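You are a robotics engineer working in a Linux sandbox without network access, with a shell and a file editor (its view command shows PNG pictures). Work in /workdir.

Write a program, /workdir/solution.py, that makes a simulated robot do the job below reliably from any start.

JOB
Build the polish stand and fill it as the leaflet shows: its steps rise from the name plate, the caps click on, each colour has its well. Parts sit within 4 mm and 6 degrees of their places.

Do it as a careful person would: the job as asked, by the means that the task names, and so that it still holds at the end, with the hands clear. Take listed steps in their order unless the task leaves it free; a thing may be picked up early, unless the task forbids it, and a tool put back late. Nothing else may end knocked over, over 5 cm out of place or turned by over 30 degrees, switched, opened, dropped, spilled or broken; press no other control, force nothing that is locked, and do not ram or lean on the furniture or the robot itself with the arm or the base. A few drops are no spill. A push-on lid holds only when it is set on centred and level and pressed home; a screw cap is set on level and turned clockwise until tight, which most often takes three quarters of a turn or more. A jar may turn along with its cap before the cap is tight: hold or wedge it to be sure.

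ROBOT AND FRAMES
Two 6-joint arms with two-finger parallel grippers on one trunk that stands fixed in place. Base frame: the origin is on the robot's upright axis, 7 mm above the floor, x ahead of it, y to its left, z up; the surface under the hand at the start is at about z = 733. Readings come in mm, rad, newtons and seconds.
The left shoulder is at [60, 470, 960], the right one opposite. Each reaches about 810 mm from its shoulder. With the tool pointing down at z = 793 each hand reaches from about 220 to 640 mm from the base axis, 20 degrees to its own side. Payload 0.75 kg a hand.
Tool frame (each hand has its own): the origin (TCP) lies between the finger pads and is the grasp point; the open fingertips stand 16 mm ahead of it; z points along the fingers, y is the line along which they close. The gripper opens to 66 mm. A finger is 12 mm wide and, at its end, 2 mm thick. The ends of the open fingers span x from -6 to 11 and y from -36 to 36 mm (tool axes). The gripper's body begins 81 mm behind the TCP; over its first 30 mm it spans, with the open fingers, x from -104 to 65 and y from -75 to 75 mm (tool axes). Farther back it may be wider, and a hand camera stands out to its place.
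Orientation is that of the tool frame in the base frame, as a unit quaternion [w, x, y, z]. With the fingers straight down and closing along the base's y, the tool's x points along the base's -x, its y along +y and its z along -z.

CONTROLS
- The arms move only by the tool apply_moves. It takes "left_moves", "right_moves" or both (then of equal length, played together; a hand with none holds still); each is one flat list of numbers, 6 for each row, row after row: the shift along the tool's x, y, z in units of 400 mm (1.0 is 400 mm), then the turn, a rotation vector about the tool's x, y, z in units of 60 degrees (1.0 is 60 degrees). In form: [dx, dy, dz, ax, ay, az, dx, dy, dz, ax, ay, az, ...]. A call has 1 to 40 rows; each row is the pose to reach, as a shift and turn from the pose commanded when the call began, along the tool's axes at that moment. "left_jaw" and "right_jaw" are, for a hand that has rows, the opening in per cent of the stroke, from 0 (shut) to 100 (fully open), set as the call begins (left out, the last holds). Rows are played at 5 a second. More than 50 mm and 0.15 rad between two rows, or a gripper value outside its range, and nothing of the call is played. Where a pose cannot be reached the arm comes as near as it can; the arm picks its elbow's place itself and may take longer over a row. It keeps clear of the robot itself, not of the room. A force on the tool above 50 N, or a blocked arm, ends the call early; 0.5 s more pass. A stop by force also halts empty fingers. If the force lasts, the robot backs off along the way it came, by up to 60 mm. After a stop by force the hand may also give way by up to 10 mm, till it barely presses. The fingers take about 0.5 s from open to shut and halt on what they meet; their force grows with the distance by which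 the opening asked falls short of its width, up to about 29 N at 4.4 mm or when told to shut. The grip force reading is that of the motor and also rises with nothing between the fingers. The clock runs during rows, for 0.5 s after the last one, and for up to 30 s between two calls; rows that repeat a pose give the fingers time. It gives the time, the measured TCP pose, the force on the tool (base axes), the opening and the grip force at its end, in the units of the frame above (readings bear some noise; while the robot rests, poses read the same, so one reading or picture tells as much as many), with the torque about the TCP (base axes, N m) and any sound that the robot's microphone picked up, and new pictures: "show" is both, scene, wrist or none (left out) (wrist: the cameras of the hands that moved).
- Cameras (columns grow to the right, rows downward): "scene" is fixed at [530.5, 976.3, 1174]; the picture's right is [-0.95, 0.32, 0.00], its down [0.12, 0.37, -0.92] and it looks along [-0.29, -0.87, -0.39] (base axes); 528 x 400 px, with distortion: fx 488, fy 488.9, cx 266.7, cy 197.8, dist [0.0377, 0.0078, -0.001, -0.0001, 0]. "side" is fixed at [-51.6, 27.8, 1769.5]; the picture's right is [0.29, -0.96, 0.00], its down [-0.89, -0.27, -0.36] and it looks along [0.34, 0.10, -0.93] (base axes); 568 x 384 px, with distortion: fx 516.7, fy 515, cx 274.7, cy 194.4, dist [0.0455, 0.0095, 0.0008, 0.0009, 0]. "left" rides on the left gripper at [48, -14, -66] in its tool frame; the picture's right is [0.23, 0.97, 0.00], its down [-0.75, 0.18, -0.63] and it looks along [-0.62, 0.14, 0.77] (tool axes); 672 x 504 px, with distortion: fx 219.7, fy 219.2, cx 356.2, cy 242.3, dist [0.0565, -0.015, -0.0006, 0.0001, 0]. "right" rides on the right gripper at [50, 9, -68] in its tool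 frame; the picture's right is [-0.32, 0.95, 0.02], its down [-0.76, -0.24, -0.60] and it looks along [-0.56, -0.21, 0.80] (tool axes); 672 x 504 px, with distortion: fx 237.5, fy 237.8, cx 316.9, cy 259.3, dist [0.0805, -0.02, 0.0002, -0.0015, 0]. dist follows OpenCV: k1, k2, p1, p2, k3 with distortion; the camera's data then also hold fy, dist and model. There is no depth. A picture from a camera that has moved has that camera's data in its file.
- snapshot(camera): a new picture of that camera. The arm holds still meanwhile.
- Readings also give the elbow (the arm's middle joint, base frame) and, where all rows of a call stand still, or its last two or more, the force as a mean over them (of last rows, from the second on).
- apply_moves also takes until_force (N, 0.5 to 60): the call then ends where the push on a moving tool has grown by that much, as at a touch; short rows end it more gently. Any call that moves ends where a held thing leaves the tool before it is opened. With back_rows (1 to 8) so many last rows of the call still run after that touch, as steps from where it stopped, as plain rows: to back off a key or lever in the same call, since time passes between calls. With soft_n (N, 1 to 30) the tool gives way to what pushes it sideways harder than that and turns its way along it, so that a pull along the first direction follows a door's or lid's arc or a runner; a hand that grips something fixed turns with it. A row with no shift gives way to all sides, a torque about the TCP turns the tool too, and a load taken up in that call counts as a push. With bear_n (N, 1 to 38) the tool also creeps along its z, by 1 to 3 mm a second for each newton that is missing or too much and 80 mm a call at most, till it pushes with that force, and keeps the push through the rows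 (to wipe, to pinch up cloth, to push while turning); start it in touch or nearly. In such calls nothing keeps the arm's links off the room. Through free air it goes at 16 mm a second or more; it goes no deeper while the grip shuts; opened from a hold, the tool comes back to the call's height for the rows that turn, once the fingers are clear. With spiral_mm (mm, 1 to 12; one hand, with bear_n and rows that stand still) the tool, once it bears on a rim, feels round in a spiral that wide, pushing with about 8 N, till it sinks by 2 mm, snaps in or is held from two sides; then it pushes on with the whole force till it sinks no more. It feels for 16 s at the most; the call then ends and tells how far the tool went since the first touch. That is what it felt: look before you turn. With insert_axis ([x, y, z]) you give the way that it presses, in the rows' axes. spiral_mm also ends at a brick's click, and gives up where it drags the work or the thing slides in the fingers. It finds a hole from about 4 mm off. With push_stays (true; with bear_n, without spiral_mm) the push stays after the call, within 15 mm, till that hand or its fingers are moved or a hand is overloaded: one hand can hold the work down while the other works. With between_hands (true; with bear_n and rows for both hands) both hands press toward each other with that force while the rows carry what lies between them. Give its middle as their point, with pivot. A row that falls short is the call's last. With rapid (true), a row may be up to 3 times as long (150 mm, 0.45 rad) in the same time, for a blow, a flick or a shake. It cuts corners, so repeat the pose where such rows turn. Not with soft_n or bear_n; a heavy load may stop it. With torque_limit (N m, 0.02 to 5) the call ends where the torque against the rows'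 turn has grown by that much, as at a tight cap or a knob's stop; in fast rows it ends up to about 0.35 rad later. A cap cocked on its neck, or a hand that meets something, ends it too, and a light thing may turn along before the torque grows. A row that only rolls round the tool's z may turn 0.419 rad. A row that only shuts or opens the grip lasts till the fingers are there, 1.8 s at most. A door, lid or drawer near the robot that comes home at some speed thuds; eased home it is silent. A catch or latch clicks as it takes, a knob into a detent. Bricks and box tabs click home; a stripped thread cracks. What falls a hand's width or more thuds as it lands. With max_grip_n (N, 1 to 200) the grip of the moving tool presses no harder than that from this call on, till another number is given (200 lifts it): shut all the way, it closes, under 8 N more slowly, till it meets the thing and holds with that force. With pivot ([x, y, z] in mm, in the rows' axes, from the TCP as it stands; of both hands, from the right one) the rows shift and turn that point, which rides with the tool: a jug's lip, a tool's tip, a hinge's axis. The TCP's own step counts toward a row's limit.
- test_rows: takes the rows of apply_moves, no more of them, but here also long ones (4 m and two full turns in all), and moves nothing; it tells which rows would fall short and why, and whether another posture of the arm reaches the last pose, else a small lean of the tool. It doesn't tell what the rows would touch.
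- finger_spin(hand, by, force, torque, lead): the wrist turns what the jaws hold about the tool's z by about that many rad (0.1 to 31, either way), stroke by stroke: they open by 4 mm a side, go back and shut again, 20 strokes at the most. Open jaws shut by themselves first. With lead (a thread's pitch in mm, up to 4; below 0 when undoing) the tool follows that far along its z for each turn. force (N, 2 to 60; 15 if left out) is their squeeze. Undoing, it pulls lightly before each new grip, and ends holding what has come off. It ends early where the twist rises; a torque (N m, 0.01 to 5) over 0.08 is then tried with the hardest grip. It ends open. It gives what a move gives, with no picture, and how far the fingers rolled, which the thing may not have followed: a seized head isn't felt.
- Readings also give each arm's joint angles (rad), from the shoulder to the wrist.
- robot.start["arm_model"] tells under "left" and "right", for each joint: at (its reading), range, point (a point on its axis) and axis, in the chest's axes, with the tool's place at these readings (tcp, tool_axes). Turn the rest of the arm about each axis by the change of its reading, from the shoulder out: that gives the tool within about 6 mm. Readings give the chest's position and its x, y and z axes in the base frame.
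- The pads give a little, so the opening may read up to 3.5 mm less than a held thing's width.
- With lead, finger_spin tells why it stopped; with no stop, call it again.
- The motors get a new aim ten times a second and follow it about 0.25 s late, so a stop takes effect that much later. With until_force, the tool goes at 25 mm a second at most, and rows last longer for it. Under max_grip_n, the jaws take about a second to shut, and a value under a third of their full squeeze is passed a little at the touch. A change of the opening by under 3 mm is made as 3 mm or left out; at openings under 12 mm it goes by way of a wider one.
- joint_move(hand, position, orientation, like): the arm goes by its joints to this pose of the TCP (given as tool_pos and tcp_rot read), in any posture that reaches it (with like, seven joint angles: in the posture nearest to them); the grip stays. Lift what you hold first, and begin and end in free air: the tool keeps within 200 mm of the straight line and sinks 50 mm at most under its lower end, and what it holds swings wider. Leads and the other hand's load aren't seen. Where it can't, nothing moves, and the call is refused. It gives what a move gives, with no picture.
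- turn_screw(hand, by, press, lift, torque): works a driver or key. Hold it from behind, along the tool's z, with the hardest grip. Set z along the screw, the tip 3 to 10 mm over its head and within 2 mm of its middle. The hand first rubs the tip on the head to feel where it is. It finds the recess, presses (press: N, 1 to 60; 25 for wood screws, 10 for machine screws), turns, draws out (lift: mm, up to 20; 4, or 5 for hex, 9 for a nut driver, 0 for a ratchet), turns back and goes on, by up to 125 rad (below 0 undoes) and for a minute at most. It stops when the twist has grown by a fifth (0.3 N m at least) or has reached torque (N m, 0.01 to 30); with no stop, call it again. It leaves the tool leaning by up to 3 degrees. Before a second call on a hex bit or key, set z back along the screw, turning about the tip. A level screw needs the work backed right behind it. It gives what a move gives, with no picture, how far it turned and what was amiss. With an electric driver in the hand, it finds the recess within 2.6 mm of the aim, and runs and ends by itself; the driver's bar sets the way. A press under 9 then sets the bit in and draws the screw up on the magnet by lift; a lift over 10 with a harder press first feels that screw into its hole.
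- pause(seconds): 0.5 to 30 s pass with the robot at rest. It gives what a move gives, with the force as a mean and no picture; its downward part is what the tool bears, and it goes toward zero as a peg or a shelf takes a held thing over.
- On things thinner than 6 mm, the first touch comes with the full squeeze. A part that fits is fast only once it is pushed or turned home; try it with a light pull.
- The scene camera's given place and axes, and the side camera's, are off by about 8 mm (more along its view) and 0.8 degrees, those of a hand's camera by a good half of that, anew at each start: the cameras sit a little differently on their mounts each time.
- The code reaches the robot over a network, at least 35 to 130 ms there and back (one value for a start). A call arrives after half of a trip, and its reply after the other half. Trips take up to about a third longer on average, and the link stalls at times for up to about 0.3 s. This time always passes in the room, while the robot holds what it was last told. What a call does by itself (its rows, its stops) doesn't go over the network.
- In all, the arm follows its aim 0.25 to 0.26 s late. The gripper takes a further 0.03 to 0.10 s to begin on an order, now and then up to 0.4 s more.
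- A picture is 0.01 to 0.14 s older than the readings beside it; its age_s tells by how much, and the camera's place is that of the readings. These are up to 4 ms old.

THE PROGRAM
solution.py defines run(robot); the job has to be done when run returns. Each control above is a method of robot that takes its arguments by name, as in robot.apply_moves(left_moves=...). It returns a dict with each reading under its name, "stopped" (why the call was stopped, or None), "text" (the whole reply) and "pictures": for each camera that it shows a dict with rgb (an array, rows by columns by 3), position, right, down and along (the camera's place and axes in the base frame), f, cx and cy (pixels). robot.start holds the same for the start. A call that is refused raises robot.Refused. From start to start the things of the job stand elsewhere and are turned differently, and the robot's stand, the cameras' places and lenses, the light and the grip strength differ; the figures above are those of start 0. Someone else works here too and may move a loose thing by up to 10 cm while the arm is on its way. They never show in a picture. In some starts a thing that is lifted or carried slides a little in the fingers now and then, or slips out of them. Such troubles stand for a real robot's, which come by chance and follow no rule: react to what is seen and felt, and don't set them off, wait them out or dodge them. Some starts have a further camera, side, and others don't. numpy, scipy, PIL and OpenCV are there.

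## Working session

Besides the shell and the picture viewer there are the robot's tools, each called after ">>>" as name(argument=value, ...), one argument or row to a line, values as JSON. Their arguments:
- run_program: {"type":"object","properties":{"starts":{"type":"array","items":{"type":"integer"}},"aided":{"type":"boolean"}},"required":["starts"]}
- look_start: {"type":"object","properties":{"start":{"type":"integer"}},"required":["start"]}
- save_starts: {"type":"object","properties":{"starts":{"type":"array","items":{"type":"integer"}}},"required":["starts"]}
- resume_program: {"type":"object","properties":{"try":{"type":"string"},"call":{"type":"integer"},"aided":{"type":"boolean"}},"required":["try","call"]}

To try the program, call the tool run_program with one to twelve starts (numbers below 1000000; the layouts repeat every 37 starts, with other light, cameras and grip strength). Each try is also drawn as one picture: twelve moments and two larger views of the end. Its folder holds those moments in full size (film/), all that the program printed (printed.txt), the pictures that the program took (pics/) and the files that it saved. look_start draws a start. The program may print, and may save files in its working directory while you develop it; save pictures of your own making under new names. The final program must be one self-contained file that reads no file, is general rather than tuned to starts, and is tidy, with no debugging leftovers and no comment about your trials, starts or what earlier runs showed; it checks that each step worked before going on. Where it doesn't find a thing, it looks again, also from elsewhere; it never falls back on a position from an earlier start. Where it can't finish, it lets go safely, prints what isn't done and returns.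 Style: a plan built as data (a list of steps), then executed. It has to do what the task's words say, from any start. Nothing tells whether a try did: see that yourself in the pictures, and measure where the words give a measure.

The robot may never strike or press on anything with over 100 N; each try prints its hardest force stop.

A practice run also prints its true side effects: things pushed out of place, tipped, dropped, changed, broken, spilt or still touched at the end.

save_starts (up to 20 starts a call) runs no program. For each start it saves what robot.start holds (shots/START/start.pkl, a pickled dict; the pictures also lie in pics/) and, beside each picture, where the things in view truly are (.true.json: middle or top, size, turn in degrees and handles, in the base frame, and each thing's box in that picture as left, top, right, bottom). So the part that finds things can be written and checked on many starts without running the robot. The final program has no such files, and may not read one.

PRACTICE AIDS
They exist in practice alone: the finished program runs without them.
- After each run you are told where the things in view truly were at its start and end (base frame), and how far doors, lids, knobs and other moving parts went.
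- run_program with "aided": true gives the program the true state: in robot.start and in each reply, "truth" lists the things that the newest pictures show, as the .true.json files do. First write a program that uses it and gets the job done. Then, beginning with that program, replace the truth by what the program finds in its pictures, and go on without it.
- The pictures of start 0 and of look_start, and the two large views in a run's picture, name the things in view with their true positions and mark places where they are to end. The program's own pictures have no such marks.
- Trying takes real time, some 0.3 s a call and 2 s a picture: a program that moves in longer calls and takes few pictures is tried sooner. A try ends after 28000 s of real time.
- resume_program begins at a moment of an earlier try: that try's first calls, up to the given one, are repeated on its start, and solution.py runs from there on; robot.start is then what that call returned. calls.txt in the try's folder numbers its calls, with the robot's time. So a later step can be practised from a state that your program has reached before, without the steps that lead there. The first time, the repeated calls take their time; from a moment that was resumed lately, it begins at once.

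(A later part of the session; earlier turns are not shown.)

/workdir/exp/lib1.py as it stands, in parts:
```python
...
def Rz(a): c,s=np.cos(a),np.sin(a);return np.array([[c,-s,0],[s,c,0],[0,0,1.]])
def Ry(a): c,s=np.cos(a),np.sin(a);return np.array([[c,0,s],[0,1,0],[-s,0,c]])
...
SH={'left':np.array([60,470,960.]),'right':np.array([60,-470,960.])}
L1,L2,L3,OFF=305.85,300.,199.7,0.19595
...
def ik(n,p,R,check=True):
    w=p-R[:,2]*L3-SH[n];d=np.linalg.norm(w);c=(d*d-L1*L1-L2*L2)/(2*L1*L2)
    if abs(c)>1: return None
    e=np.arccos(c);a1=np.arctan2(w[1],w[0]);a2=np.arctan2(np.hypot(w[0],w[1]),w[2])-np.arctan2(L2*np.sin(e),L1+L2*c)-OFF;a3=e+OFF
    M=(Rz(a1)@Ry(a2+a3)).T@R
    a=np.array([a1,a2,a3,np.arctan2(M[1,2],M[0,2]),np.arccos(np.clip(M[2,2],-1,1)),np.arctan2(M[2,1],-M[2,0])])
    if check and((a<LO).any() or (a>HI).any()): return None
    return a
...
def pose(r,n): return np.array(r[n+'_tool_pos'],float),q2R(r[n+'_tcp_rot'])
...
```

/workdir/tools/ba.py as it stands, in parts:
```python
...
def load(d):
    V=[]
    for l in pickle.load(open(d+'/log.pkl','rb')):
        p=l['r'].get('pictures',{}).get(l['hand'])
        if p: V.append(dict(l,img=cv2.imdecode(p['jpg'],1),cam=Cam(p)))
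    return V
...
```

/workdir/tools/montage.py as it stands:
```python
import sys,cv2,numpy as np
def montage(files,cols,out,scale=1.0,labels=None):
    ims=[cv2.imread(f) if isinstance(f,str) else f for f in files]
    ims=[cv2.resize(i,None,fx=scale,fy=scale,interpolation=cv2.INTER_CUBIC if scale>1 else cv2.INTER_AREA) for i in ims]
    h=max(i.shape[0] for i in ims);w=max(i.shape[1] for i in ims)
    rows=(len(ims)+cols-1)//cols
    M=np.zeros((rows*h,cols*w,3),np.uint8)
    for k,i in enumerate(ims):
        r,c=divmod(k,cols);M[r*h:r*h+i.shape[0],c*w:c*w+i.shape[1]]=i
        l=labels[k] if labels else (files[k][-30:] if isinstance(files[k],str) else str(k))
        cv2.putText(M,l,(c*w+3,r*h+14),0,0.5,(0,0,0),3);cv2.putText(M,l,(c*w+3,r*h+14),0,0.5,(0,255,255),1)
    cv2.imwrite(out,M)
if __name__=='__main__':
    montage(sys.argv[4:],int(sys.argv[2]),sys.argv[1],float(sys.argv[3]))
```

View /workdir/view/a.png

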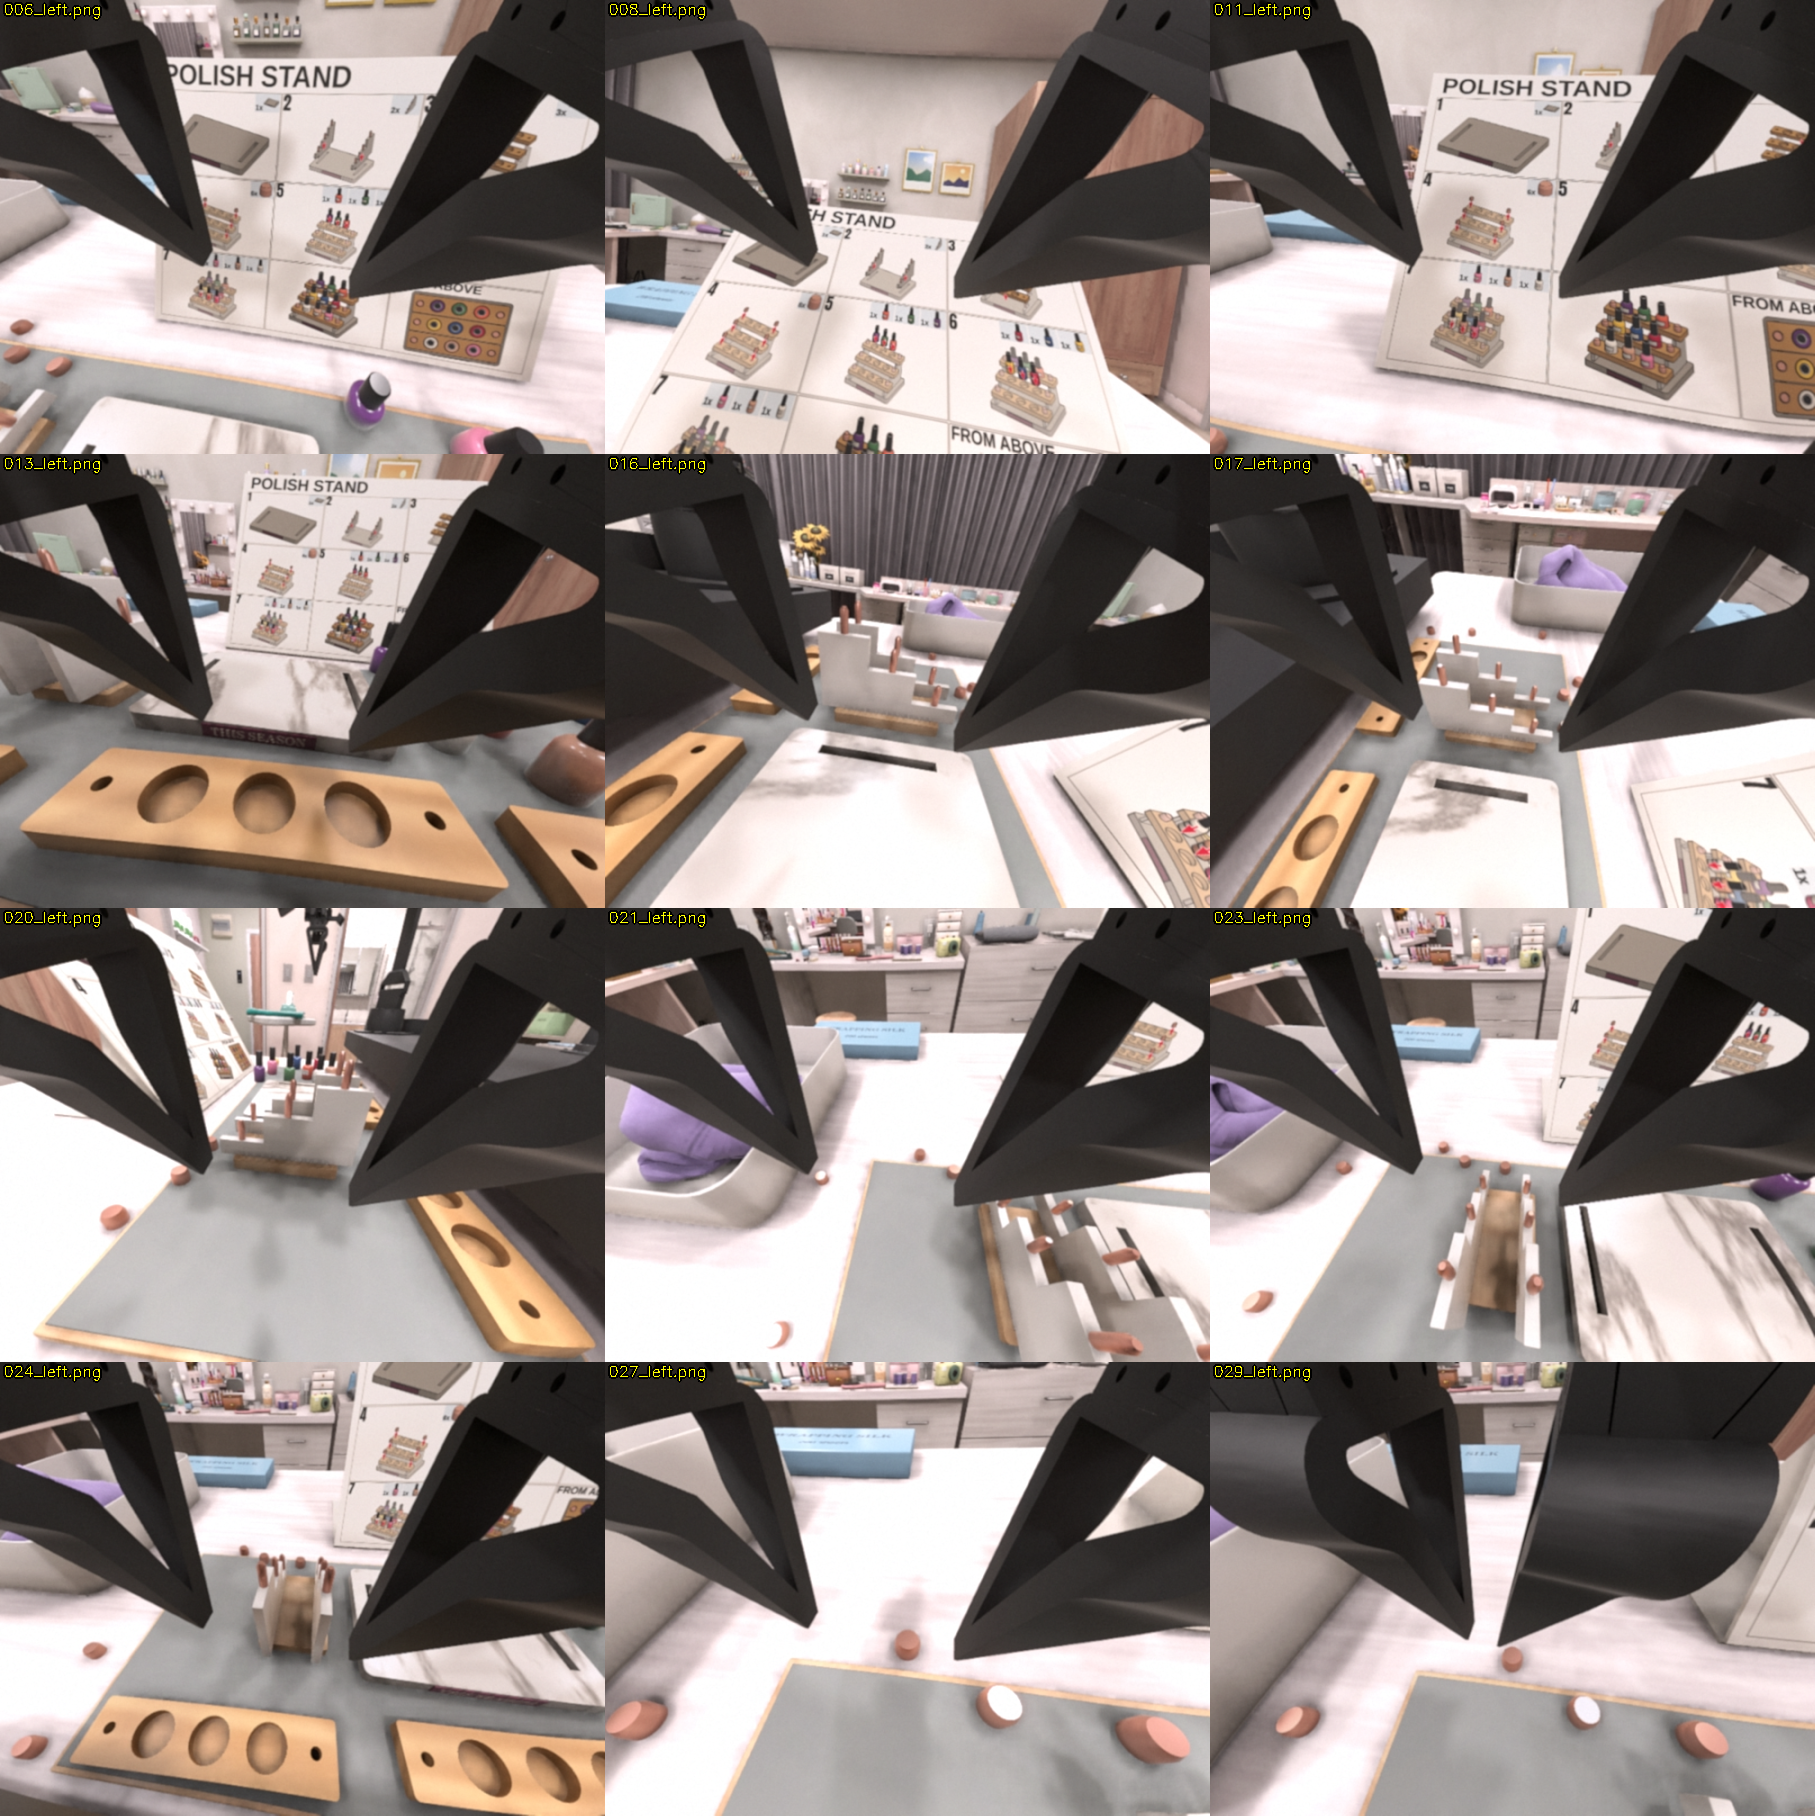

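```bash
cd /workdir && cat runs/005_start1/solution.py | tail -32; cat > tools/fr4.py <<'E'
import sys,pickle,numpy as np
sys.path[:0]=['tools','exp']
from lib1 import *
np.set_printoptions(precision=2,suppress=True,linewidth=170)
def grav(a):
    A=Rz(a[0]);U=A@Ry(a[1]+OFF);B=A@Ry(a[1]+a[2]);C=B@Rz(a[3]);W=C@Ry(a[4]);R=W@Rz(a[5])
    ax=[A[:,2],A[:,1],A[:,1],B[:,2],C[:,1],R[:,2]]
    g=np.array([0,0,-1.])
    return np.array([[np.cross(v,g)@x for v in(U[:,2],B[:,2],R[:,2],R[:,0])] for x in ax])
for s in(1,4,7,13,19,27):
  L=pickle.load(open(f'runs/005_start{s}/log.pkl','rb'))
  for n in('left','right'):
    D=[];prev=None
    for l in L:
        if l['hand']!=n or n+'_tool_pos' not in l['r']:continue
        a=ik(n,l['p'],l['R'],False);p,R=pose(l['r'],n);q=ik(n,p,R,False)
        if a is None or q is None:prev=None;continue
        if prev is not None and not l['r']['stopped']:D.append((q,a,a-prev))
        prev=a
    out=[]
    for j in range(6):
        E=[d for d in D if abs(d[2][j])>.1]
        cols={0:[],1:[0,1,2],2:[1,2],3:[2],4:[2],5:[]}[j]
        F=np.array([np.r_[np.sign(d[2][j]),grav(d[0])[j,cols],1] for d in E]);y=np.degrees([d[1][j]-d[0][j] for d in E])
        w=np.ones(len(y))
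        for it in range(10):
            c=np.linalg.lstsq(F*w[:,None],y*w,rcond=None)[0];r=y-F@c;w=1/np.sqrt(1+(r/.1)**2)
        out.append(f'{c} {np.median(abs(r)):.2f}')
    print(s,n[0],len(D),' | '.join(out))
E
python tools/fr4.py; tail -30 runs/007_start13/solution.py; tail -25 runs/008_start13/solution.py
```

```text
    for l in LOG:
        for c,p in l['r'].get('pictures',{}).items():
            if 'rgb' in p: p['jpg']=cv2.imencode('.jpg',p.pop('rgb')[...,::-1],[1,97])[1]
    pickle.dump(LOG,open('log.pkl','wb'))
def run(robot):
    print('T0',time.time())
    A={n:Arm(robot,n) for n in SH}
    rng=np.random.default_rng(1)
    park={n:ik(n,np.array([330,SH[n][1],1060.]),ori()) for n in SH}
    for n in SH: A[n].go(A[n].p*[1,1,0]+[0,0,1050]);A[n].goj(park[n])
    for n in SH:
        sg=1 if n=='left' else -1
        T=[]
        while len(T)<26:
            p=np.array([rng.uniform(280,470),sg*rng.uniform(-80,380),rng.uniform(915,1020)])
            az=np.degrees(np.arctan2(p[1]-SH[n][1],p[0]-60))
            R=ori(az+rng.uniform(-60,60),rng.uniform(-25,30),rng.uniform(-170,170))
            a=ik(n,p,R)
            look=R@[-.45,0,.9];g=p+look*(750-p[2])/look[2]
            if a is None or not(250<g[0]<600 and -200<g[1]<330):continue
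            T.append(a)
        T.sort(key=lambda a:a[5])
        for a in T: A[n].goj(a,k=2,hold=1,show='wrist',tag='cal')
        a0=ik(n,np.array([370,sg*90.,930]),ori(0,-5))
        A[n].goj(a0,k=2,hold=1,show='wrist',tag='base')
        if n=='left':
            for d in [1,2,3,4,3,2,1,0,-1,-2,-3,-2,-1,0,1]:
                A[n].play([fk(n,a0+d*np.array([.004,.004,.008,.012,.012,.012]))],show='wrist',tag='step')
            for i in range(2): A[n].go(hold=10,show='wrist',tag='creep')
        A[n].goj(park[n],k=2)
    save()
    print('T1',time.time())
1 l 47 [-0.02 -0.14] 0.22 | [ 0.84 -0.63 -1.38  0.7   1.35] 0.13 | [ 0.36  0.23  0.29 -0.45] 0.20 | [ 0.02 -1.03  0.28] 0.07 | [ 0.21 -0.66  0.19] 0.17 | [ 0.06 -0.19] 0.21
1 r 31 [-0.18 -0.04] 0.14 | [ 0.84 -0.79  0.43  0.05 -0.19] 0.15 | [ 0.42 -3.17 -0.06  2.99] 0.32 | [ 0.1  -0.42 -0.12] 0.22 | [ 0.27 -0.32 -0.04] 0.15 | [-0.02  0.03] 0.21
4 l 47 [-0.18 -0.12] 0.16 | [ 0.93 -1.17  1.02  1.21 -0.51] 0.15 | [ 0.64 -0.61 -0.59  0.3 ] 0.26 | [ 0.05 -1.72  0.67] 0.12 | [ 0.05 -0.22  0.06] 0.12 | [ 0.09 -0.21] 0.23
4 r 31 [-0.19 -0.06] 0.17 | [ 0.78 -1.93 -0.98 -0.2   1.35] 0.14 | [ 0.21  1.24  0.35 -1.21] 0.22 | [0.11 0.22 0.41] 0.24 | [ 0.04  0.12 -0.01] 0.19 | [ 0.29 -0.21] 0.25
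7 l 47 [-0.14  0.04] 0.21 | [ 0.86 -0.79 -2.62 -0.1   2.67] 0.16 | [ 0.3   5.64  0.41 -5.64] 0.25 | [-0.12 -1.75 -0.06] 0.05 | [ 0.1  -0.52 -0.06] 0.17 | [ 0.24 -0.12] 0.29
7 r 31 [-0.06  0.09] 0.24 | [ 0.7   0.13 -2.76 -0.36  2.64] 0.21 | [ 0.33 -5.73 -1.24  5.45] 0.34 | [ 0.37  1.07 -0.25] 0.18 | [ 0.25  1.31 -0.11] 0.41 | [-0.14  0.38] 0.36
13 l 47 [-0.1  -0.02] 0.19 | [ 0.69 -1.    0.61 -0.04 -0.57] 0.18 | [ 0.34 -6.04 -0.28  6.03] 0.45 | [ 0.09 -0.09  0.26] 0.06 | [ 0.18  1.31 -0.03] 0.28 | [ 0.24 -0.12] 0.15
13 r 31 [-0.17  0.02] 0.19 | [ 0.84 -1.37 -5.39  0.21  5.47] 0.22 | [ 0.32  9.92 -0.2  -9.45] 0.46 | [ 0.13 -0.06  0.06] 0.18 | [ 0.19  1.24 -0.37] 0.43 | [0.08 0.01] 0.24
19 l 47 [-0.13 -0.12] 0.14 | [ 0.58 -0.95 -2.47 -0.69  2.64] 0.10 | [ 0.16  2.71  0.92 -2.83] 0.21 | [ 0.04 -0.2   0.21] 0.07 | [ 0.19 -0.19  0.05] 0.15 | [ 0.22 -0.11] 0.18
19 r 31 [-0.17 -0.03] 0.14 | [ 0.81 -1.33  0.46  0.52 -0.03] 0.11 | [ 0.32 -1.71 -0.76  1.6 ] 0.21 | [ 0.28  1.2  -0.04] 0.17 | [ 0.27  0.86 -0.01] 0.15 | [0.01 0.1 ] 0.23
27 l 47 [-0.07 -0.26] 0.19 | [ 0.82 -1.63  3.12  0.27 -2.39] 0.17 | [-0.14 -2.49  1.83  1.79] 0.33 | [-0.02 -0.9   0.36] 0.12 | [0.19 0.17 0.43] 0.27 | [ 0.14 -0.13] 0.22
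27 r 31 [-0.1  -0.02] 0.11 | [ 0.85 -1.34 -8.86 -1.23  8.91] 0.18 | [  0.22  25.2    4.   -24.57] 0.57 | [ 0.05 -0.68 -0.13] 0.18 | [ 0.43  0.01 -0.34] 0.22 | [ 0.26 -0.09] 0.15
            if 'rgb' in p: p['jpg']=cv2.imencode('.jpg',p.pop('rgb')[...,::-1],[1,97])[1]
    pickle.dump(LOG,open('log.pkl','wb'))
import os,sys
def run(robot):
    sys.stdout=open('out.txt','w')
    A={n:Arm(robot,n) for n in SH};a0={}
    for n,sg in(('left',1),('right',-1)):
        p=np.array([520,sg*130,900.]);R=ori(-sg*36,15);a0[n]=ik(n,p,R);x,y,z,w=Rot.from_matrix(R).as_quat()
        r=robot.joint_move(hand=n,position=p.tolist(),orientation=[w,x,y,z],like=robot.start[n+'_joint angles']);print(r['text'])
        A[n].p,A[n].R=p,R
    D=[]
    def both(dl,dr,tag):
        a={}
        for n,ds in(('left',dl),('right',dr)):
            s=A[n];rows=[]
            for d in ds:
                p,R=fk(n,a0[n]+rad(d));rows+=list(s.R.T@(p-s.p)/400)+list(Rot.from_matrix(s.R.T@R).as_rotvec()/rad(60))
            s.p,s.R=p,R;a[n+'_moves']=[float(x) for x in rows]
        r=robot.apply_moves(**a);D.append((tag,dl,dr,r))
    u=np.array([.5,1,1,1,1,1])
    for d in list(range(1,26))+list(range(24,-26,-1))+list(range(-24,1)): both([u*d*.1],[u*d*.1],'ramp')
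    c=np.array([0,-.35,0,0,0,0])
    for amp in np.arange(.4,1.9,.15):
        for sg in(1,-1): both([c+u*amp*sg,c,c],[c+u*amp*sg,c+u*amp*sg,c],'pulse')
    rng=np.random.default_rng(0)
    for i in range(20):
        t=c+rng.uniform(-.5,.5,6);w=np.array([.4,1,1,.7,.7,.7])
        both([t+w*1.35*(1-k/15)*(-1)**k for k in range(16)],[t+w*1.3*(1-k//2/7)*(-1)**(k//2) for k in range(16)],'dither')
    pickle.dump((a0,D),open('log.pkl','wb'))
    sys.stdout=open('out.txt','w')
    A={n:Arm(robot,n) for n in SH};a0={}
    for n,sg in(('left',1),('right',-1)):
        p=np.array([520,sg*130,900.]);R=ori(-sg*36,15);a0[n]=ik(n,p,R);x,y,z,w=Rot.from_matrix(R).as_quat()
        r=robot.joint_move(hand=n,position=p.tolist(),orientation=[w,x,y,z],like=robot.start[n+'_joint angles']);print(r['text'])
        A[n].p,A[n].R=p,R
    D=[]
    def both(dl,dr,tag):
        a={}
        for n,ds in(('left',dl),('right',dr)):
            s=A[n];rows=[]
            for d in ds:
                p,R=fk(n,a0[n]+rad(d));rows+=list(s.R.T@(p-s.p)/400)+list(Rot.from_matrix(s.R.T@R).as_rotvec()/rad(60))
            s.p,s.R=p,R;a[n+'_moves']=[float(x) for x in rows]
        r=robot.apply_moves(**a);D.append((tag,dl,dr,r));pickle.dump((a0,D),open("log.pkl","wb"))
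    u=np.array([.5,1,1,1,1,1])
    for d in list(range(1,26))+list(range(24,-26,-1))+list(range(-24,1)): both([u*d*.1],[u*d*.1],'ramp')
    c=np.array([0,-.35,0,0,0,0])
    for amp in np.arange(.4,1.9,.15):
        for sg in(1,-1): both([c+u*amp*sg,c,c],[c+u*amp*sg,c+u*amp*sg,c],'pulse')
    rng=np.random.default_rng(0)
    for i in range(20):
        t=c+rng.uniform(-.5,.5,6);w=np.array([.4,1,-1,.7,.7,.7])
        both([t+w*1.35*(1-k/15)*(-1)**k for k in range(16)],[t+w*1.3*(1-k//2/7)*(-1)**(k//2) for k in range(16)],'dither')
    pickle.dump((a0,D),open('log.pkl','wb'))
```

```bash
cd /workdir && cat tools/fr.py tools/fr2.py tools/plot.py; python tools/fr.py runs/008_start13/log.pkl 2>&1 | tail -3
```

```text
import sys;sys.path[:0]=['tools','exp']
from lib1 import *;from plot import *;from montage import *
np.set_printoptions(precision=2,suppress=True,linewidth=170)
a0,D=pickle.load(open(sys.argv[1]+'/log.pkl','rb'))
q=lambda d,n:np.degrees(joints(d[3],n)-a0[n])
ims=[]
for j in range(6):
    ims.append(plot([([d[1][0][j] for d in D if d[0]=='ramp'],[q(d,n)[j] for d in D if d[0]=='ramp']) for n in SH],f'ramp j{j+1}'))
for j in range(6):
    P=[d for d in D if d[0]=='pulse']
    ims.append(plot([([abs(d[1][0][j]-d[1][2][j]) for d in P],[q(d,n)[j] for d in P]) for n in SH],f'pulse j{j+1}'))
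montage(ims,3,'view/a.png',1,['']*12)
for n in SH:
    e=np.array([q(d,n)-d[1][-1] for d in D if d[0]=='dither']);print(n,e.mean(0),e.std(0))
import sys;sys.path[:0]=['tools','exp']
from fiterr import *;from plot import *;from montage import *
np.set_printoptions(precision=2,suppress=True,linewidth=170)
a0,D=pickle.load(open(sys.argv[1]+'/log.pkl','rb'))
ims=[];S={}
for n in SH:
    E=[];T=[];C=[];Q=[]
    for d in D:
        if d[0]!='ramp':continue
        r=d[3];a=joints(r,n);O,Ax,t,R=frames(n,a);F=np.array(r[n+'_force']);M=np.array(r[n+'_torque'])
        T.append(-np.einsum('ij,ij->i',Ax,np.cross((t-O)/1000,F)+M));c=a0[n]+rad(d[1][-1]);E.append(np.degrees(c-a));C.append(pose(r,n)[0]-fk(n,c)[0]);Q.append(np.degrees(a-a0[n]))
    S[n]=np.array(E),np.array(T),np.array(C),np.array(Q)
for j in range(6): ims.append(plot([(S[n][0][:,j],S[n][1][:,j]) for n in SH],f'tau vs c-q j{j+1}',lines=False))
for j in range(6): ims.append(plot([(range(100),S['left'][1][:,j]/S['left'][1][:,j].std()*.3),(range(100),S['left'][0][:,j])],f'left tau(blue), c-q(red) j{j+1}'))
montage(ims,3,'view/a.png',1,['']*12)
E=S['left'][0];print(np.corrcoef(np.diff(np.c_[E,S['right'][0]],axis=0).T))
import cv2,numpy as np
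COL=[(200,0,0),(0,0,220),(0,150,0),(0,140,255),(160,0,160),(90,90,90)]
def plot(series,title='',w=480,h=300,lines=True):
    im=np.full((h,w,3),255,np.uint8);al=np.concatenate([np.c_[x,y] for x,y in series]);lo=np.nanmin(al,0);hi=np.nanmax(al,0)+1e-9
    f=lambda x,y:np.c_[40+(np.asarray(x)-lo[0])/(hi[0]-lo[0])*(w-50),h-20-(np.asarray(y)-lo[1])/(hi[1]-lo[1])*(h-40)].astype(np.int32)
    for k in(0,1):
        st=10**np.floor(np.log10((hi[k]-lo[k])/3));st*=5 if (hi[k]-lo[k])/st>20 else 2 if (hi[k]-lo[k])/st>8 else 1
        for t in np.arange(np.ceil(lo[k]/st),hi[k]/st)*st:
            a,b=f([t,t],[lo[1],hi[1]]) if k==0 else f([lo[0],hi[0]],[t,t])
            cv2.line(im,a,b,(225,225,225));cv2.putText(im,'%g'%round(t,5),(a[0]-10,h-5) if k==0 else (2,a[1]+4),0,.38,(0,0,0))
    for i,(x,y) in enumerate(series):
        p=f(x,y)
        if lines:cv2.polylines(im,[p],False,COL[i%6])
        for q in p:cv2.circle(im,q,2,COL[i%6],-1)
    cv2.putText(im,title,(120,14),0,.5,(0,0,0));return im
    a0,D=pickle.load(open(sys.argv[1]+'/log.pkl','rb'))
                     ~~~~^^^^^^^^^^^^^^^^^^^^^^^^^^^^^
NotADirectoryError: [Errno 20] Not a directory: 'runs/008_start13/log.pkl/log.pkl'
```

```bash
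cd /workdir && python tools/fr.py runs/007_start13; python tools/fr.py runs/008_start13; python - <<'E'
import sys;sys.path[:0]=['tools','exp']
from lib1 import *
np.set_printoptions(precision=2,suppress=True,linewidth=170)
D=pickle.load(open('runs/009_start13/log.pkl','rb'))
for t in('jm','jmx','x'):
    print(t,np.array([np.r_[pose(d[3],'left')[0]-d[1]] for d in D if d[0]==t]).T, np.diff([d[3]['time_s'] for d in D if d[0]==t]).mean())
print(D[0][3]['text'])
E
```

```text
left [-0.    1.46  0.28  0.03  0.13  0.07] [0.07 0.24 0.23 0.09 0.22 0.17]
right [ 0.06  1.38  0.3  -0.04  0.15  0.01] [0.08 0.2  0.24 0.14 0.18 0.13]
jm [[-2.  -2.  -2.  -2.  -2.  -2.  -2.  -2.  -2.  -2.  -2.  -2. ]
 [ 1.1  1.1  1.1  1.1  1.1  1.1  1.1  1.1  1.1  1.1  1.1  1.1]
 [-5.5 -5.4 -5.5 -5.4 -5.5 -5.4 -5.5 -5.4 -5.5 -5.4 -5.5 -5.4]] 0.8090909090909096
jmx [[-2.4 -2.8 -3.2 -3.6 -4.3 -4.6 -5.  -5.  -5.4 -5.1 -4.5 -4.9 -4.6 -5.  -4.6 -5. ]
 [ 1.1  1.1  1.2  1.2  1.4  1.8  1.8  1.8  1.8  2.3  1.5  1.4  1.7  1.7  1.8  1.8]
 [-5.4 -5.4 -6.8 -6.9 -7.7 -8.8 -8.8 -8.6 -8.6 -8.6 -8.7 -8.7 -9.  -9.  -8.9 -8.9]] 0.8066666666666672
x [[-4.6 -4.8 -4.5 -4.4 -4.8 -4.5 -4.9 -4.3 -4.6 -5.  -5.4 -4.9 -5.3 -4.1 -5.  -5.5]
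 [ 2.3  2.5  2.5  2.1  2.1  1.8  1.8  0.8  0.8  0.8  0.8  1.2  1.2  0.6  0.6  0.6]
 [-8.9 -8.9 -8.7 -8.8 -8.8 -8.9 -8.9 -8.7 -8.7 -8.7 -8.7 -8.7 -8.7 -8.5 -9.2 -9.2]] 0.8133333333333345
time_s: 1.5
left_tool_pos: [515.6, 133.8, 890.7]
left_tcp_rot: [0.11, 0.304, 0.945, -0.036]
left_force: [-12.0, 9.2, 0.5]
left_torque: [0.07, 0.27, 0.04]
left_opening: 66.0
left_gripper_force: 0.1
left_joint angles: [0.637, 0.656, 0.0, 1.171, -0.003, 1.084, 0.014]
left_elbow: [244.9, 333.1, 1161.0]
right_tool_pos: [324.0, -141.0, 1005.1]
right_tcp_rot: [-0.002, -0.002, 1.0, -0.007]
right_force: [-0.2, 0.8, 0.9]
right_torque: [-0.02, 0.15, 0.01]
right_opening: 66.0
right_gripper_force: 0.1
right_joint angles: [0.897, 0.23, 0.0, 1.452, -0.005, 1.473, 0.894]
right_elbow: [138.9, -370.9, 1238.1]
chest position: [0.0, 0.1, 960.0]
chest axes: [[1.0, 0.0, 0.0], [0.0, 1.0, 0.0], [0.0, 0.0, 1.0]]Traceback (most recent call last):
  File "/workdir/tools/fr.py", line 4, in <module>
    a0,D=pickle.load(open(sys.argv[1]+'/log.pkl','rb'))
                     ~~~~^^^^^^^^^^^^^^^^^^^^^^^^^^^^^
FileNotFoundError: [Errno 2] No such file or directory: 'runs/007_start13/log.pkl'
```

View /workdir/view/a.png

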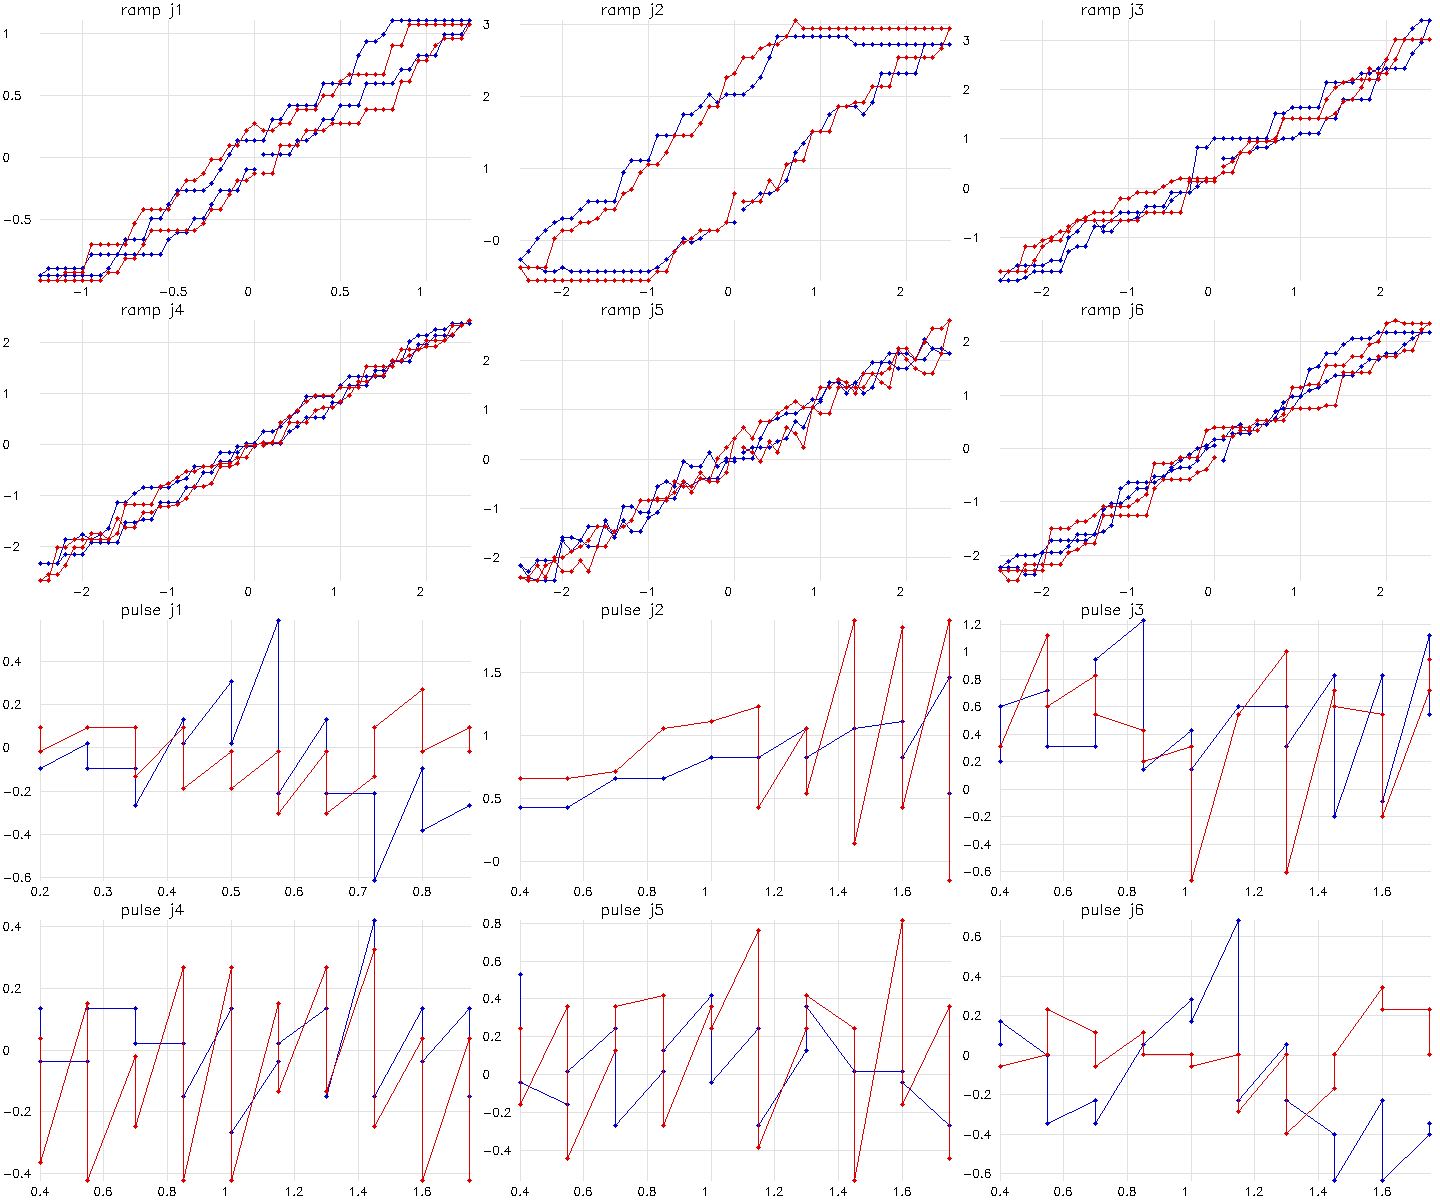

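```bash
cd /workdir && cat > tools/truth.py <<'E'
import json,glob,numpy as np
def truth(s):
    T=[]
    for f in sorted(glob.glob(f'/workdir/shots/{s}/pics/*.true.json')):
        for t in json.load(open(f))['things']:
            if not any(t['name']==u['name'] and np.allclose(t['centre'],u['centre'],atol=2) for u in T):T.append(t)
    return T
if __name__=='__main__':
  for s in range(37):
    T=truth(s);d=lambda t,y:int(np.hypot(t['centre'][0]-60,t['centre'][1]-y))
    S=[t for t in T if 'side' in t['name']];c=np.mean([t['centre'] for t in S],0);b={'centre':c+[5,-160,0]}
    g=lambda k:[t for t in T if k in t['name']]
    print(s,'base~',d(b,470),d(b,-470),'|side',[d(t,470) for t in S],'|shelf',[(d(t,470),d(t,-470)) for t in g('shelf')],'|up',max(min(d(t,470),d(t,-470)) for t in g('bottle') if t['tilt']<20),'|ly',[(min(d(t,470),d(t,-470)),t['tilt']) for t in g('bottle') if t['tilt']>=20],'|cap',[(d(t,470),t['tilt']) for t in g('cap')])
E
python tools/truth.py | tr -d ' ' 
```

```text
0base~429693|side[316,338]|shelf[(187,852),(370,635),(561,438)]|up591|ly[(458,90)]|cap[(363,0),(413,0)]
1base~558727|side[452,486]|shelf[(262,915),(450,653),(673,488)]|up716|ly[(561,92)]|cap[(450,0),(462,0)]
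2base~683617|side[556,582]|shelf[(411,817),(606,521),(772,348)]|up608|ly[(242,92)]|cap[(423,0),(731,0)]
3base~563626|side[434,463]|shelf[(330,748),(493,557),(688,376)]|up610|ly[]|cap[(484,0),(336,0)]
4base~681565|side[540,575]|shelf[(381,683),(591,496),(834,361)]|up569|ly[(656,92),(628,90)]|cap[(396,0),(473,0)]
5base~427789|side[355,366]|shelf[(499,948),(346,725),(516,555)]|up657|ly[(644,90)]|cap[(208,0),(334,0)]
6base~480728|side[383,399]|shelf[(219,902),(393,666),(574,471)]|up657|ly[]|cap[(279,0),(461,0)]
7base~603781|side[520,532]|shelf[(381,905),(467,713),(620,516)]|up724|ly[(454,90),(721,77)]|cap[(438,0),(387,0)]
8base~665632|side[537,569]|shelf[(323,786),(520,618),(820,668)]|up709|ly[]|cap[(461,0),(386,0)]
9base~588660|side[469,496]|shelf[(360,768),(523,568),(690,394)]|up633|ly[(434,92)]|cap[(583,0),(416,0)]
10base~651661|side[535,556]|shelf[(356,868),(538,592),(716,426)]|up535|ly[(703,92),(694,90),(620,92)]|cap[(568,0),(547,0)]
11base~545687|side[435,456]|shelf[(321,816),(467,621),(642,437)]|up613|ly[(679,92)]|cap[(294,0),(246,0)]
12base~598726|side[494,523]|shelf[(347,880),(486,653),(669,457)]|up631|ly[(727,92),(553,91),(685,90)]|cap[(410,0),(493,0)]
13base~607675|side[494,515]|shelf[(386,799),(504,613),(674,446)]|up681|ly[]|cap[(427,0),(415,0)]
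14base~661665|side[544,567]|shelf[(397,808),(562,578),(730,429)]|up618|ly[(730,90),(704,92)]|cap[(601,0),(549,0)]
15base~607669|side[492,515]|shelf[(362,800),(519,590),(673,388)]|up670|ly[(666,90),(650,90)]|cap[(423,0),(322,0)]
16base~619643|side[483,537]|shelf[(291,813),(536,570),(738,403)]|up631|ly[]|cap[(457,0),(499,0)]
17base~532732|side[432,458]|shelf[(311,878),(445,651),(621,455)]|up651|ly[(605,90),(677,90)]|cap[(554,180),(397,0)]
18base~636661|side[519,542]|shelf[(354,764),(535,584),(705,415)]|up557|ly[(581,90)]|cap[(483,0),(551,0)]
19base~513734|side[416,437]|shelf[(258,871),(434,658),(632,489)]|up661|ly[(688,92),(737,92),(534,90),(648,92)]|cap[(294,0),(474,0)]
20base~539662|side[421,447]|shelf[(263,963),(439,629),(647,435)]|up674|ly[]|cap[(375,0),(312,0)]
21base~689552|side[548,578]|shelf[(447,643),(608,465),(798,304)]|up541|ly[(558,90),(682,90)]|cap[(553,0),(431,0)]
22base~650656|side[532,554]|shelf[(401,774),(565,553),(737,376)]|up563|ly[(620,90),(372,90),(682,90)]|cap[(483,0),(470,0)]
23base~504755|side[417,430]|shelf[(271,1016),(395,687),(565,500)]|up642|ly[(385,92),(609,84),(432,90),(456,90)]|cap[(519,0),(347,0)]
24base~653590|side[518,549]|shelf[(394,700),(580,506),(794,337)]|up536|ly[(648,63)]|cap[(715,0),(489,0)]
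25base~498700|side[391,413]|shelf[(209,946),(412,648),(626,444)]|up629|ly[(697,90)]|cap[(397,0),(560,0)]
26base~610673|side[497,518]|shelf[(346,951),(503,602),(678,411)]|up680|ly[(638,90),(488,90)]|cap[(498,0),(539,0)]
27base~685651|side[566,588]|shelf[(426,771),(580,571),(738,405)]|up732|ly[(689,58),(653,55)]|cap[(508,0),(612,0)]
28base~496705|side[390,412]|shelf[(274,838),(424,635),(604,461)]|up590|ly[(592,92),(680,90)]|cap[(432,0),(306,0)]
29base~571682|side[459,481]|shelf[(278,857),(481,610),(656,418)]|up557|ly[(474,92),(663,92),(699,92),(348,90)]|cap[(440,180),(488,0)]
30base~561719|side[461,478]|shelf[(560,937),(422,665),(630,467)]|up671|ly[]|cap[(660,180),(315,0)]
31base~693621|side[566,593]|shelf[(437,736),(611,525),(795,401)]|up649|ly[(712,92),(666,92)]|cap[(495,0),(557,0)]
32base~581674|side[468,490]|shelf[(331,934),(474,611),(687,400)]|up594|ly[]|cap[(512,0),(562,0)]
33base~614625|side[486,516]|shelf[(363,732),(520,527),(744,383)]|up678|ly[(620,84)]|cap[(381,0),(311,0)]
34base~566671|side[451,475]|shelf[(294,811),(469,619),(670,422)]|up673|ly[(654,92)]|cap[(456,0),(535,0)]
35base~484682|side[369,395]|shelf[(404,1055),(421,618),(626,442)]|up651|ly[]|cap[(229,0),(322,0)]
36base~622557|side[468,523]|shelf[(383,663),(581,475),(811,307)]|up558|ly[]|cap[(252,0),(625,0)]
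```

```bash
cd /workdir && python - <<'E'
import sys;sys.path[:0]=['tools','exp']
from lib1 import *
np.set_printoptions(precision=2,suppress=True,linewidth=170)
M=[]
for s in range(37):
    st=pickle.load(open(f'shots/{s}/start.pkl','rb'))
    for n in SH:
        p,R=pose(st,n);c=st['pictures'][n]
        M.append(np.r_[R.T@(np.array(c['position'])-p),R.T@c['along'],R.T@c['right'],c['f'],p,c['rgb'].shape[:2]])
M=np.array(M);print(M.min(0));print(M.mean(0));print(M.max(0))
print({k:v for k,v in c.items() if k!='rgb'}); print([k for k in st])
E
python -c "
import sys;sys.path.insert(0,'tools')
from montage import *
montage([cv2.imread('shots/%d/pics/000_scene.png'%s)[:200,60:360] for s in (0,1,2,3,4,5)],3,'view/a.png',2)
"
```

```text
[  44.99  -21.82  -70.46   -0.65   -0.22    0.75   -0.36    0.93   -0.1   181.6   260.5  -332.5   952.2   504.    672.  ]
[  50.84   -0.17  -66.8    -0.58   -0.      0.8     0.01    0.96    0.01  230.36  331.     -3.16 1036.64  504.    672.  ]
[  58.18   19.82  -63.55   -0.52    0.22    0.85    0.35    0.99    0.11  291.9   447.2   345.4  1095.7   504.    672.  ]
{'position': array([ 296.3, -219.2, 1142.1]), 'right': array([ 0.2 ,  0.98, -0.06]), 'down': array([ 0.78, -0.12,  0.61]), 'along': array([ 0.59, -0.17, -0.79]), 'f': 250.5, 'cx': 335.2, 'cy': 244.8, 'fy': 250.3, 'dist': array([ 0.06, -0.02, -0.  ,  0.  ,  0.  ]), 'model': 'radial', 'age_s': 0.028}
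['stopped', 'text', 'time_s', 'left_tool_pos', 'left_tcp_rot', 'left_force', 'left_torque', 'left_opening', 'left_gripper_force', 'left_joint angles', 'left_elbow', 'right_tool_pos', 'right_tcp_rot', 'right_force', 'right_torque', 'right_opening', 'right_gripper_force', 'right_joint angles', 'right_elbow', 'chest position', 'chest axes', 'pictures', 'arm_model']
```

View /workdir/view/a.png

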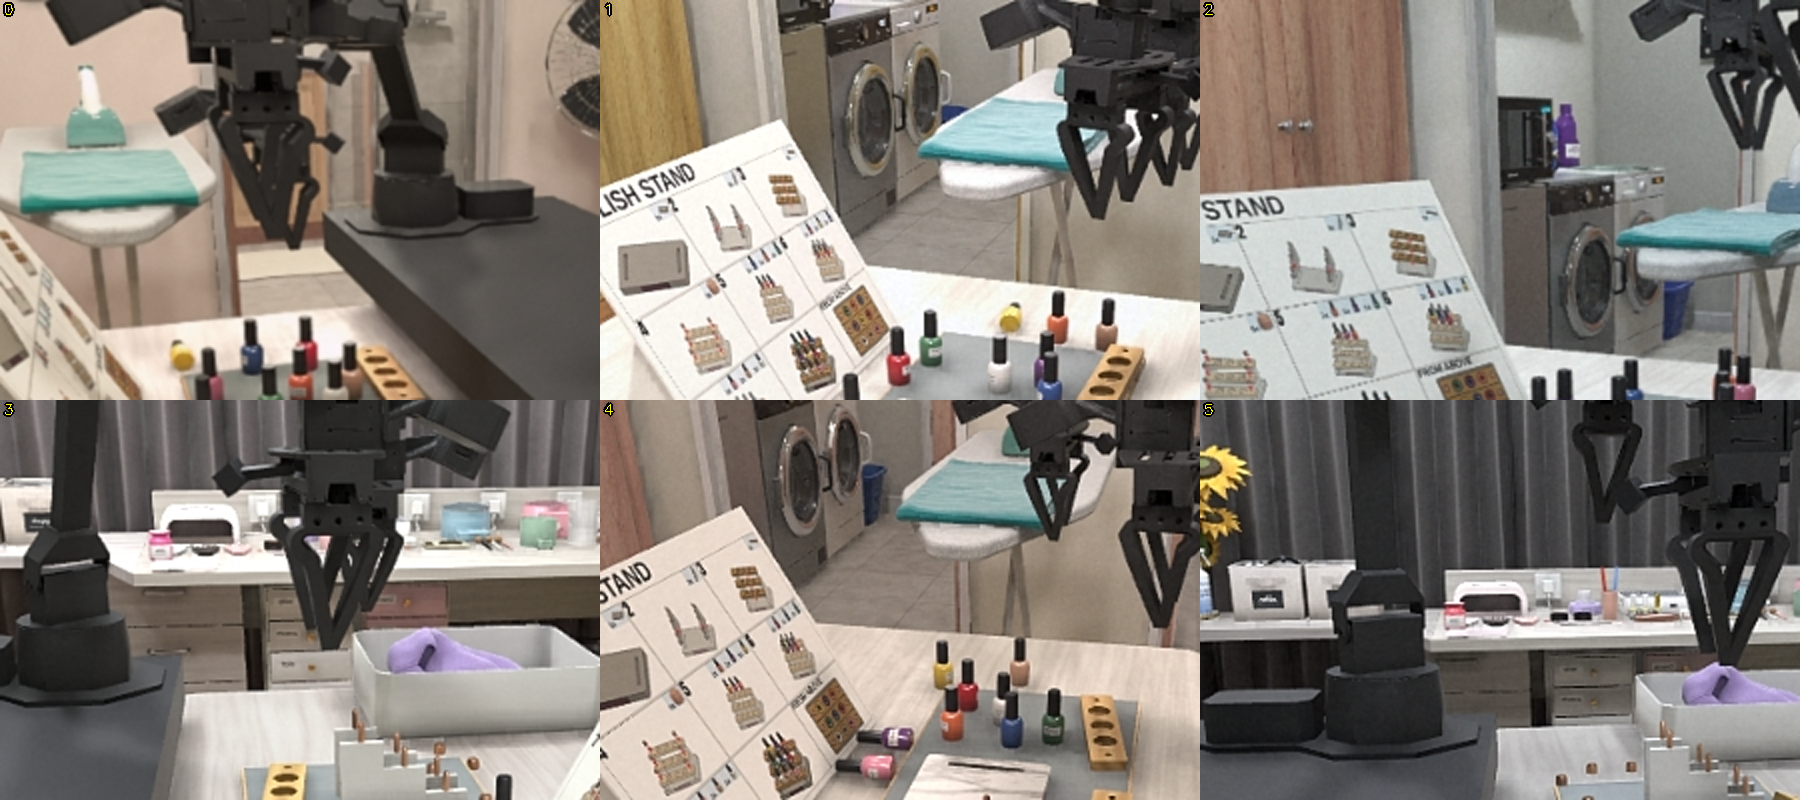

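```bash
cd /workdir && ls runs/005_start1/pics | grep png | wc -l; du -sh runs/005_start1/pics; head -5 runs/005_start1/calls.txt; python - <<'E'
import pickle,cv2,numpy as np
L=pickle.load(open('runs/005_start1/log.pkl','rb'))
P=[(i,l) for i,l in enumerate(L) if l['r'].get('pictures')]
print(len(P));i,l=P[-1];p=l['r']['pictures'][l['hand']]
a=cv2.imread(f"runs/005_start1/pics/{i+1:03d}_{l['hand']}.png");print(None if a is None else abs(a.astype(int)-cv2.imdecode(p['jpg'],1)).mean());print(p['right'],p['position'],p['dist'])
E
```

```text
75
36M	runs/005_start1/pics
1 0.8 s apply_moves
2 2.9 s apply_moves
3 3.9 s apply_moves
4 6.3 s apply_moves
5 8.6 s apply_moves
71
58.87005641376921
[ 0.303   0.9518 -0.0464] [ 320.8  -73.  1003.9] [ 0.0455  0.001   0.0005 -0.0016  0.    ]
```

```bash
cd /workdir && ls runs/005_start1/pics | grep png | tr '\n' ' '; wc -l runs/005_start1/calls.txt; python - <<'E'
import pickle,cv2,numpy as np,glob
L=pickle.load(open('runs/005_start1/log.pkl','rb'))
P=[(i,l) for i,l in enumerate(L) if l['r'].get('pictures')]
print([i+1 for i,l in P]);i,l=P[-1];p=l['r']['pictures'][l['hand']]
a=cv2.imread(sorted(glob.glob("runs/005_start1/pics/*.png"))[-1]);print(abs(a.astype(int)-cv2.imdecode(p['jpg'],1)).mean())
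print(l['r']['text'][-700:])
E
```

```text
000_left.png 000_right.png 000_scene.png 000_side.png 006_left.png 007_left.png 008_left.png 009_left.png 011_left.png 012_left.png 013_left.png 014_left.png 016_left.png 017_left.png 018_left.png 019_left.png 021_left.png 022_left.png 023_left.png 024_left.png 026_left.png 027_left.png 028_left.png 029_left.png 031_left.png 032_left.png 033_left.png 034_left.png 036_left.png 037_left.png 040_left.png 041_left.png 042_left.png 043_left.png 044_left.png 046_left.png 047_left.png 048_left.png 049_left.png 050_left.png 051_left.png 052_left.png 054_left.png 055_left.png 056_left.png 057_left.png 058_left.png 060_left.png 064_right.png 065_right.png 066_right.png 068_right.png 069_right.png 070_right.png 071_right.png 073_right.png 074_right.png 075_right.png 076_right.png 078_right.png 079_right.png 080_right.png 081_right.png 082_right.png 084_right.png 085_right.png 086_right.png 087_right.png 088_right.png 090_right.png 091_right.png 092_right.png 093_right.png 095_right.png 097_right.png 80 runs/005_start1/calls.txt
[5, 6, 7, 8, 9, 10, 11, 12, 13, 14, 15, 16, 17, 18, 19, 20, 21, 22, 23, 24, 25, 26, 27, 28, 29, 30, 32, 33, 34, 35, 36, 37, 38, 39, 40, 41, 42, 43, 44, 45, 46, 47, 48, 49, 52, 53, 54, 55, 56, 57, 58, 59, 60, 61, 62, 63, 64, 65, 66, 67, 68, 69, 70, 71, 72, 73, 74, 75, 76, 77, 79]
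0.9850324389014865
-0.01, -0.002, 1.0, -0.008]
left_force: [2.6, 0.5, -3.7]
left_torque: [-0.03, -0.24, 0.05]
left_opening: 65.9
left_gripper_force: 0.1
left_joint angles: [-0.012, -0.279, 0.0, 1.881, 0.016, 1.56, -0.009]
left_elbow: [35.0, 470.2, 1265.1]
right_tool_pos: [369.3, -90.3, 932.0]
right_tcp_rot: [-0.041, 0.001, 0.999, 0.0]
right_force: [-10.3, -12.4, -4.2]
right_torque: [0.14, -0.36, -0.01]
right_opening: 65.9
right_gripper_force: 0.1
right_joint angles: [0.862, 0.539, 0.0, 1.218, 0.065, 1.436, 0.853]
right_elbow: [193.9, -314.1, 1187.0]
right joints allow a turn about the tool's z of: [2.094, -3.84]
chest position: [-0.1, -0.0, 960.1]
chest axes: [[1.0, 0.0, 0.0], [0.0, 1.0, 0.0], [0.0, 0.0, 1.0]]
```

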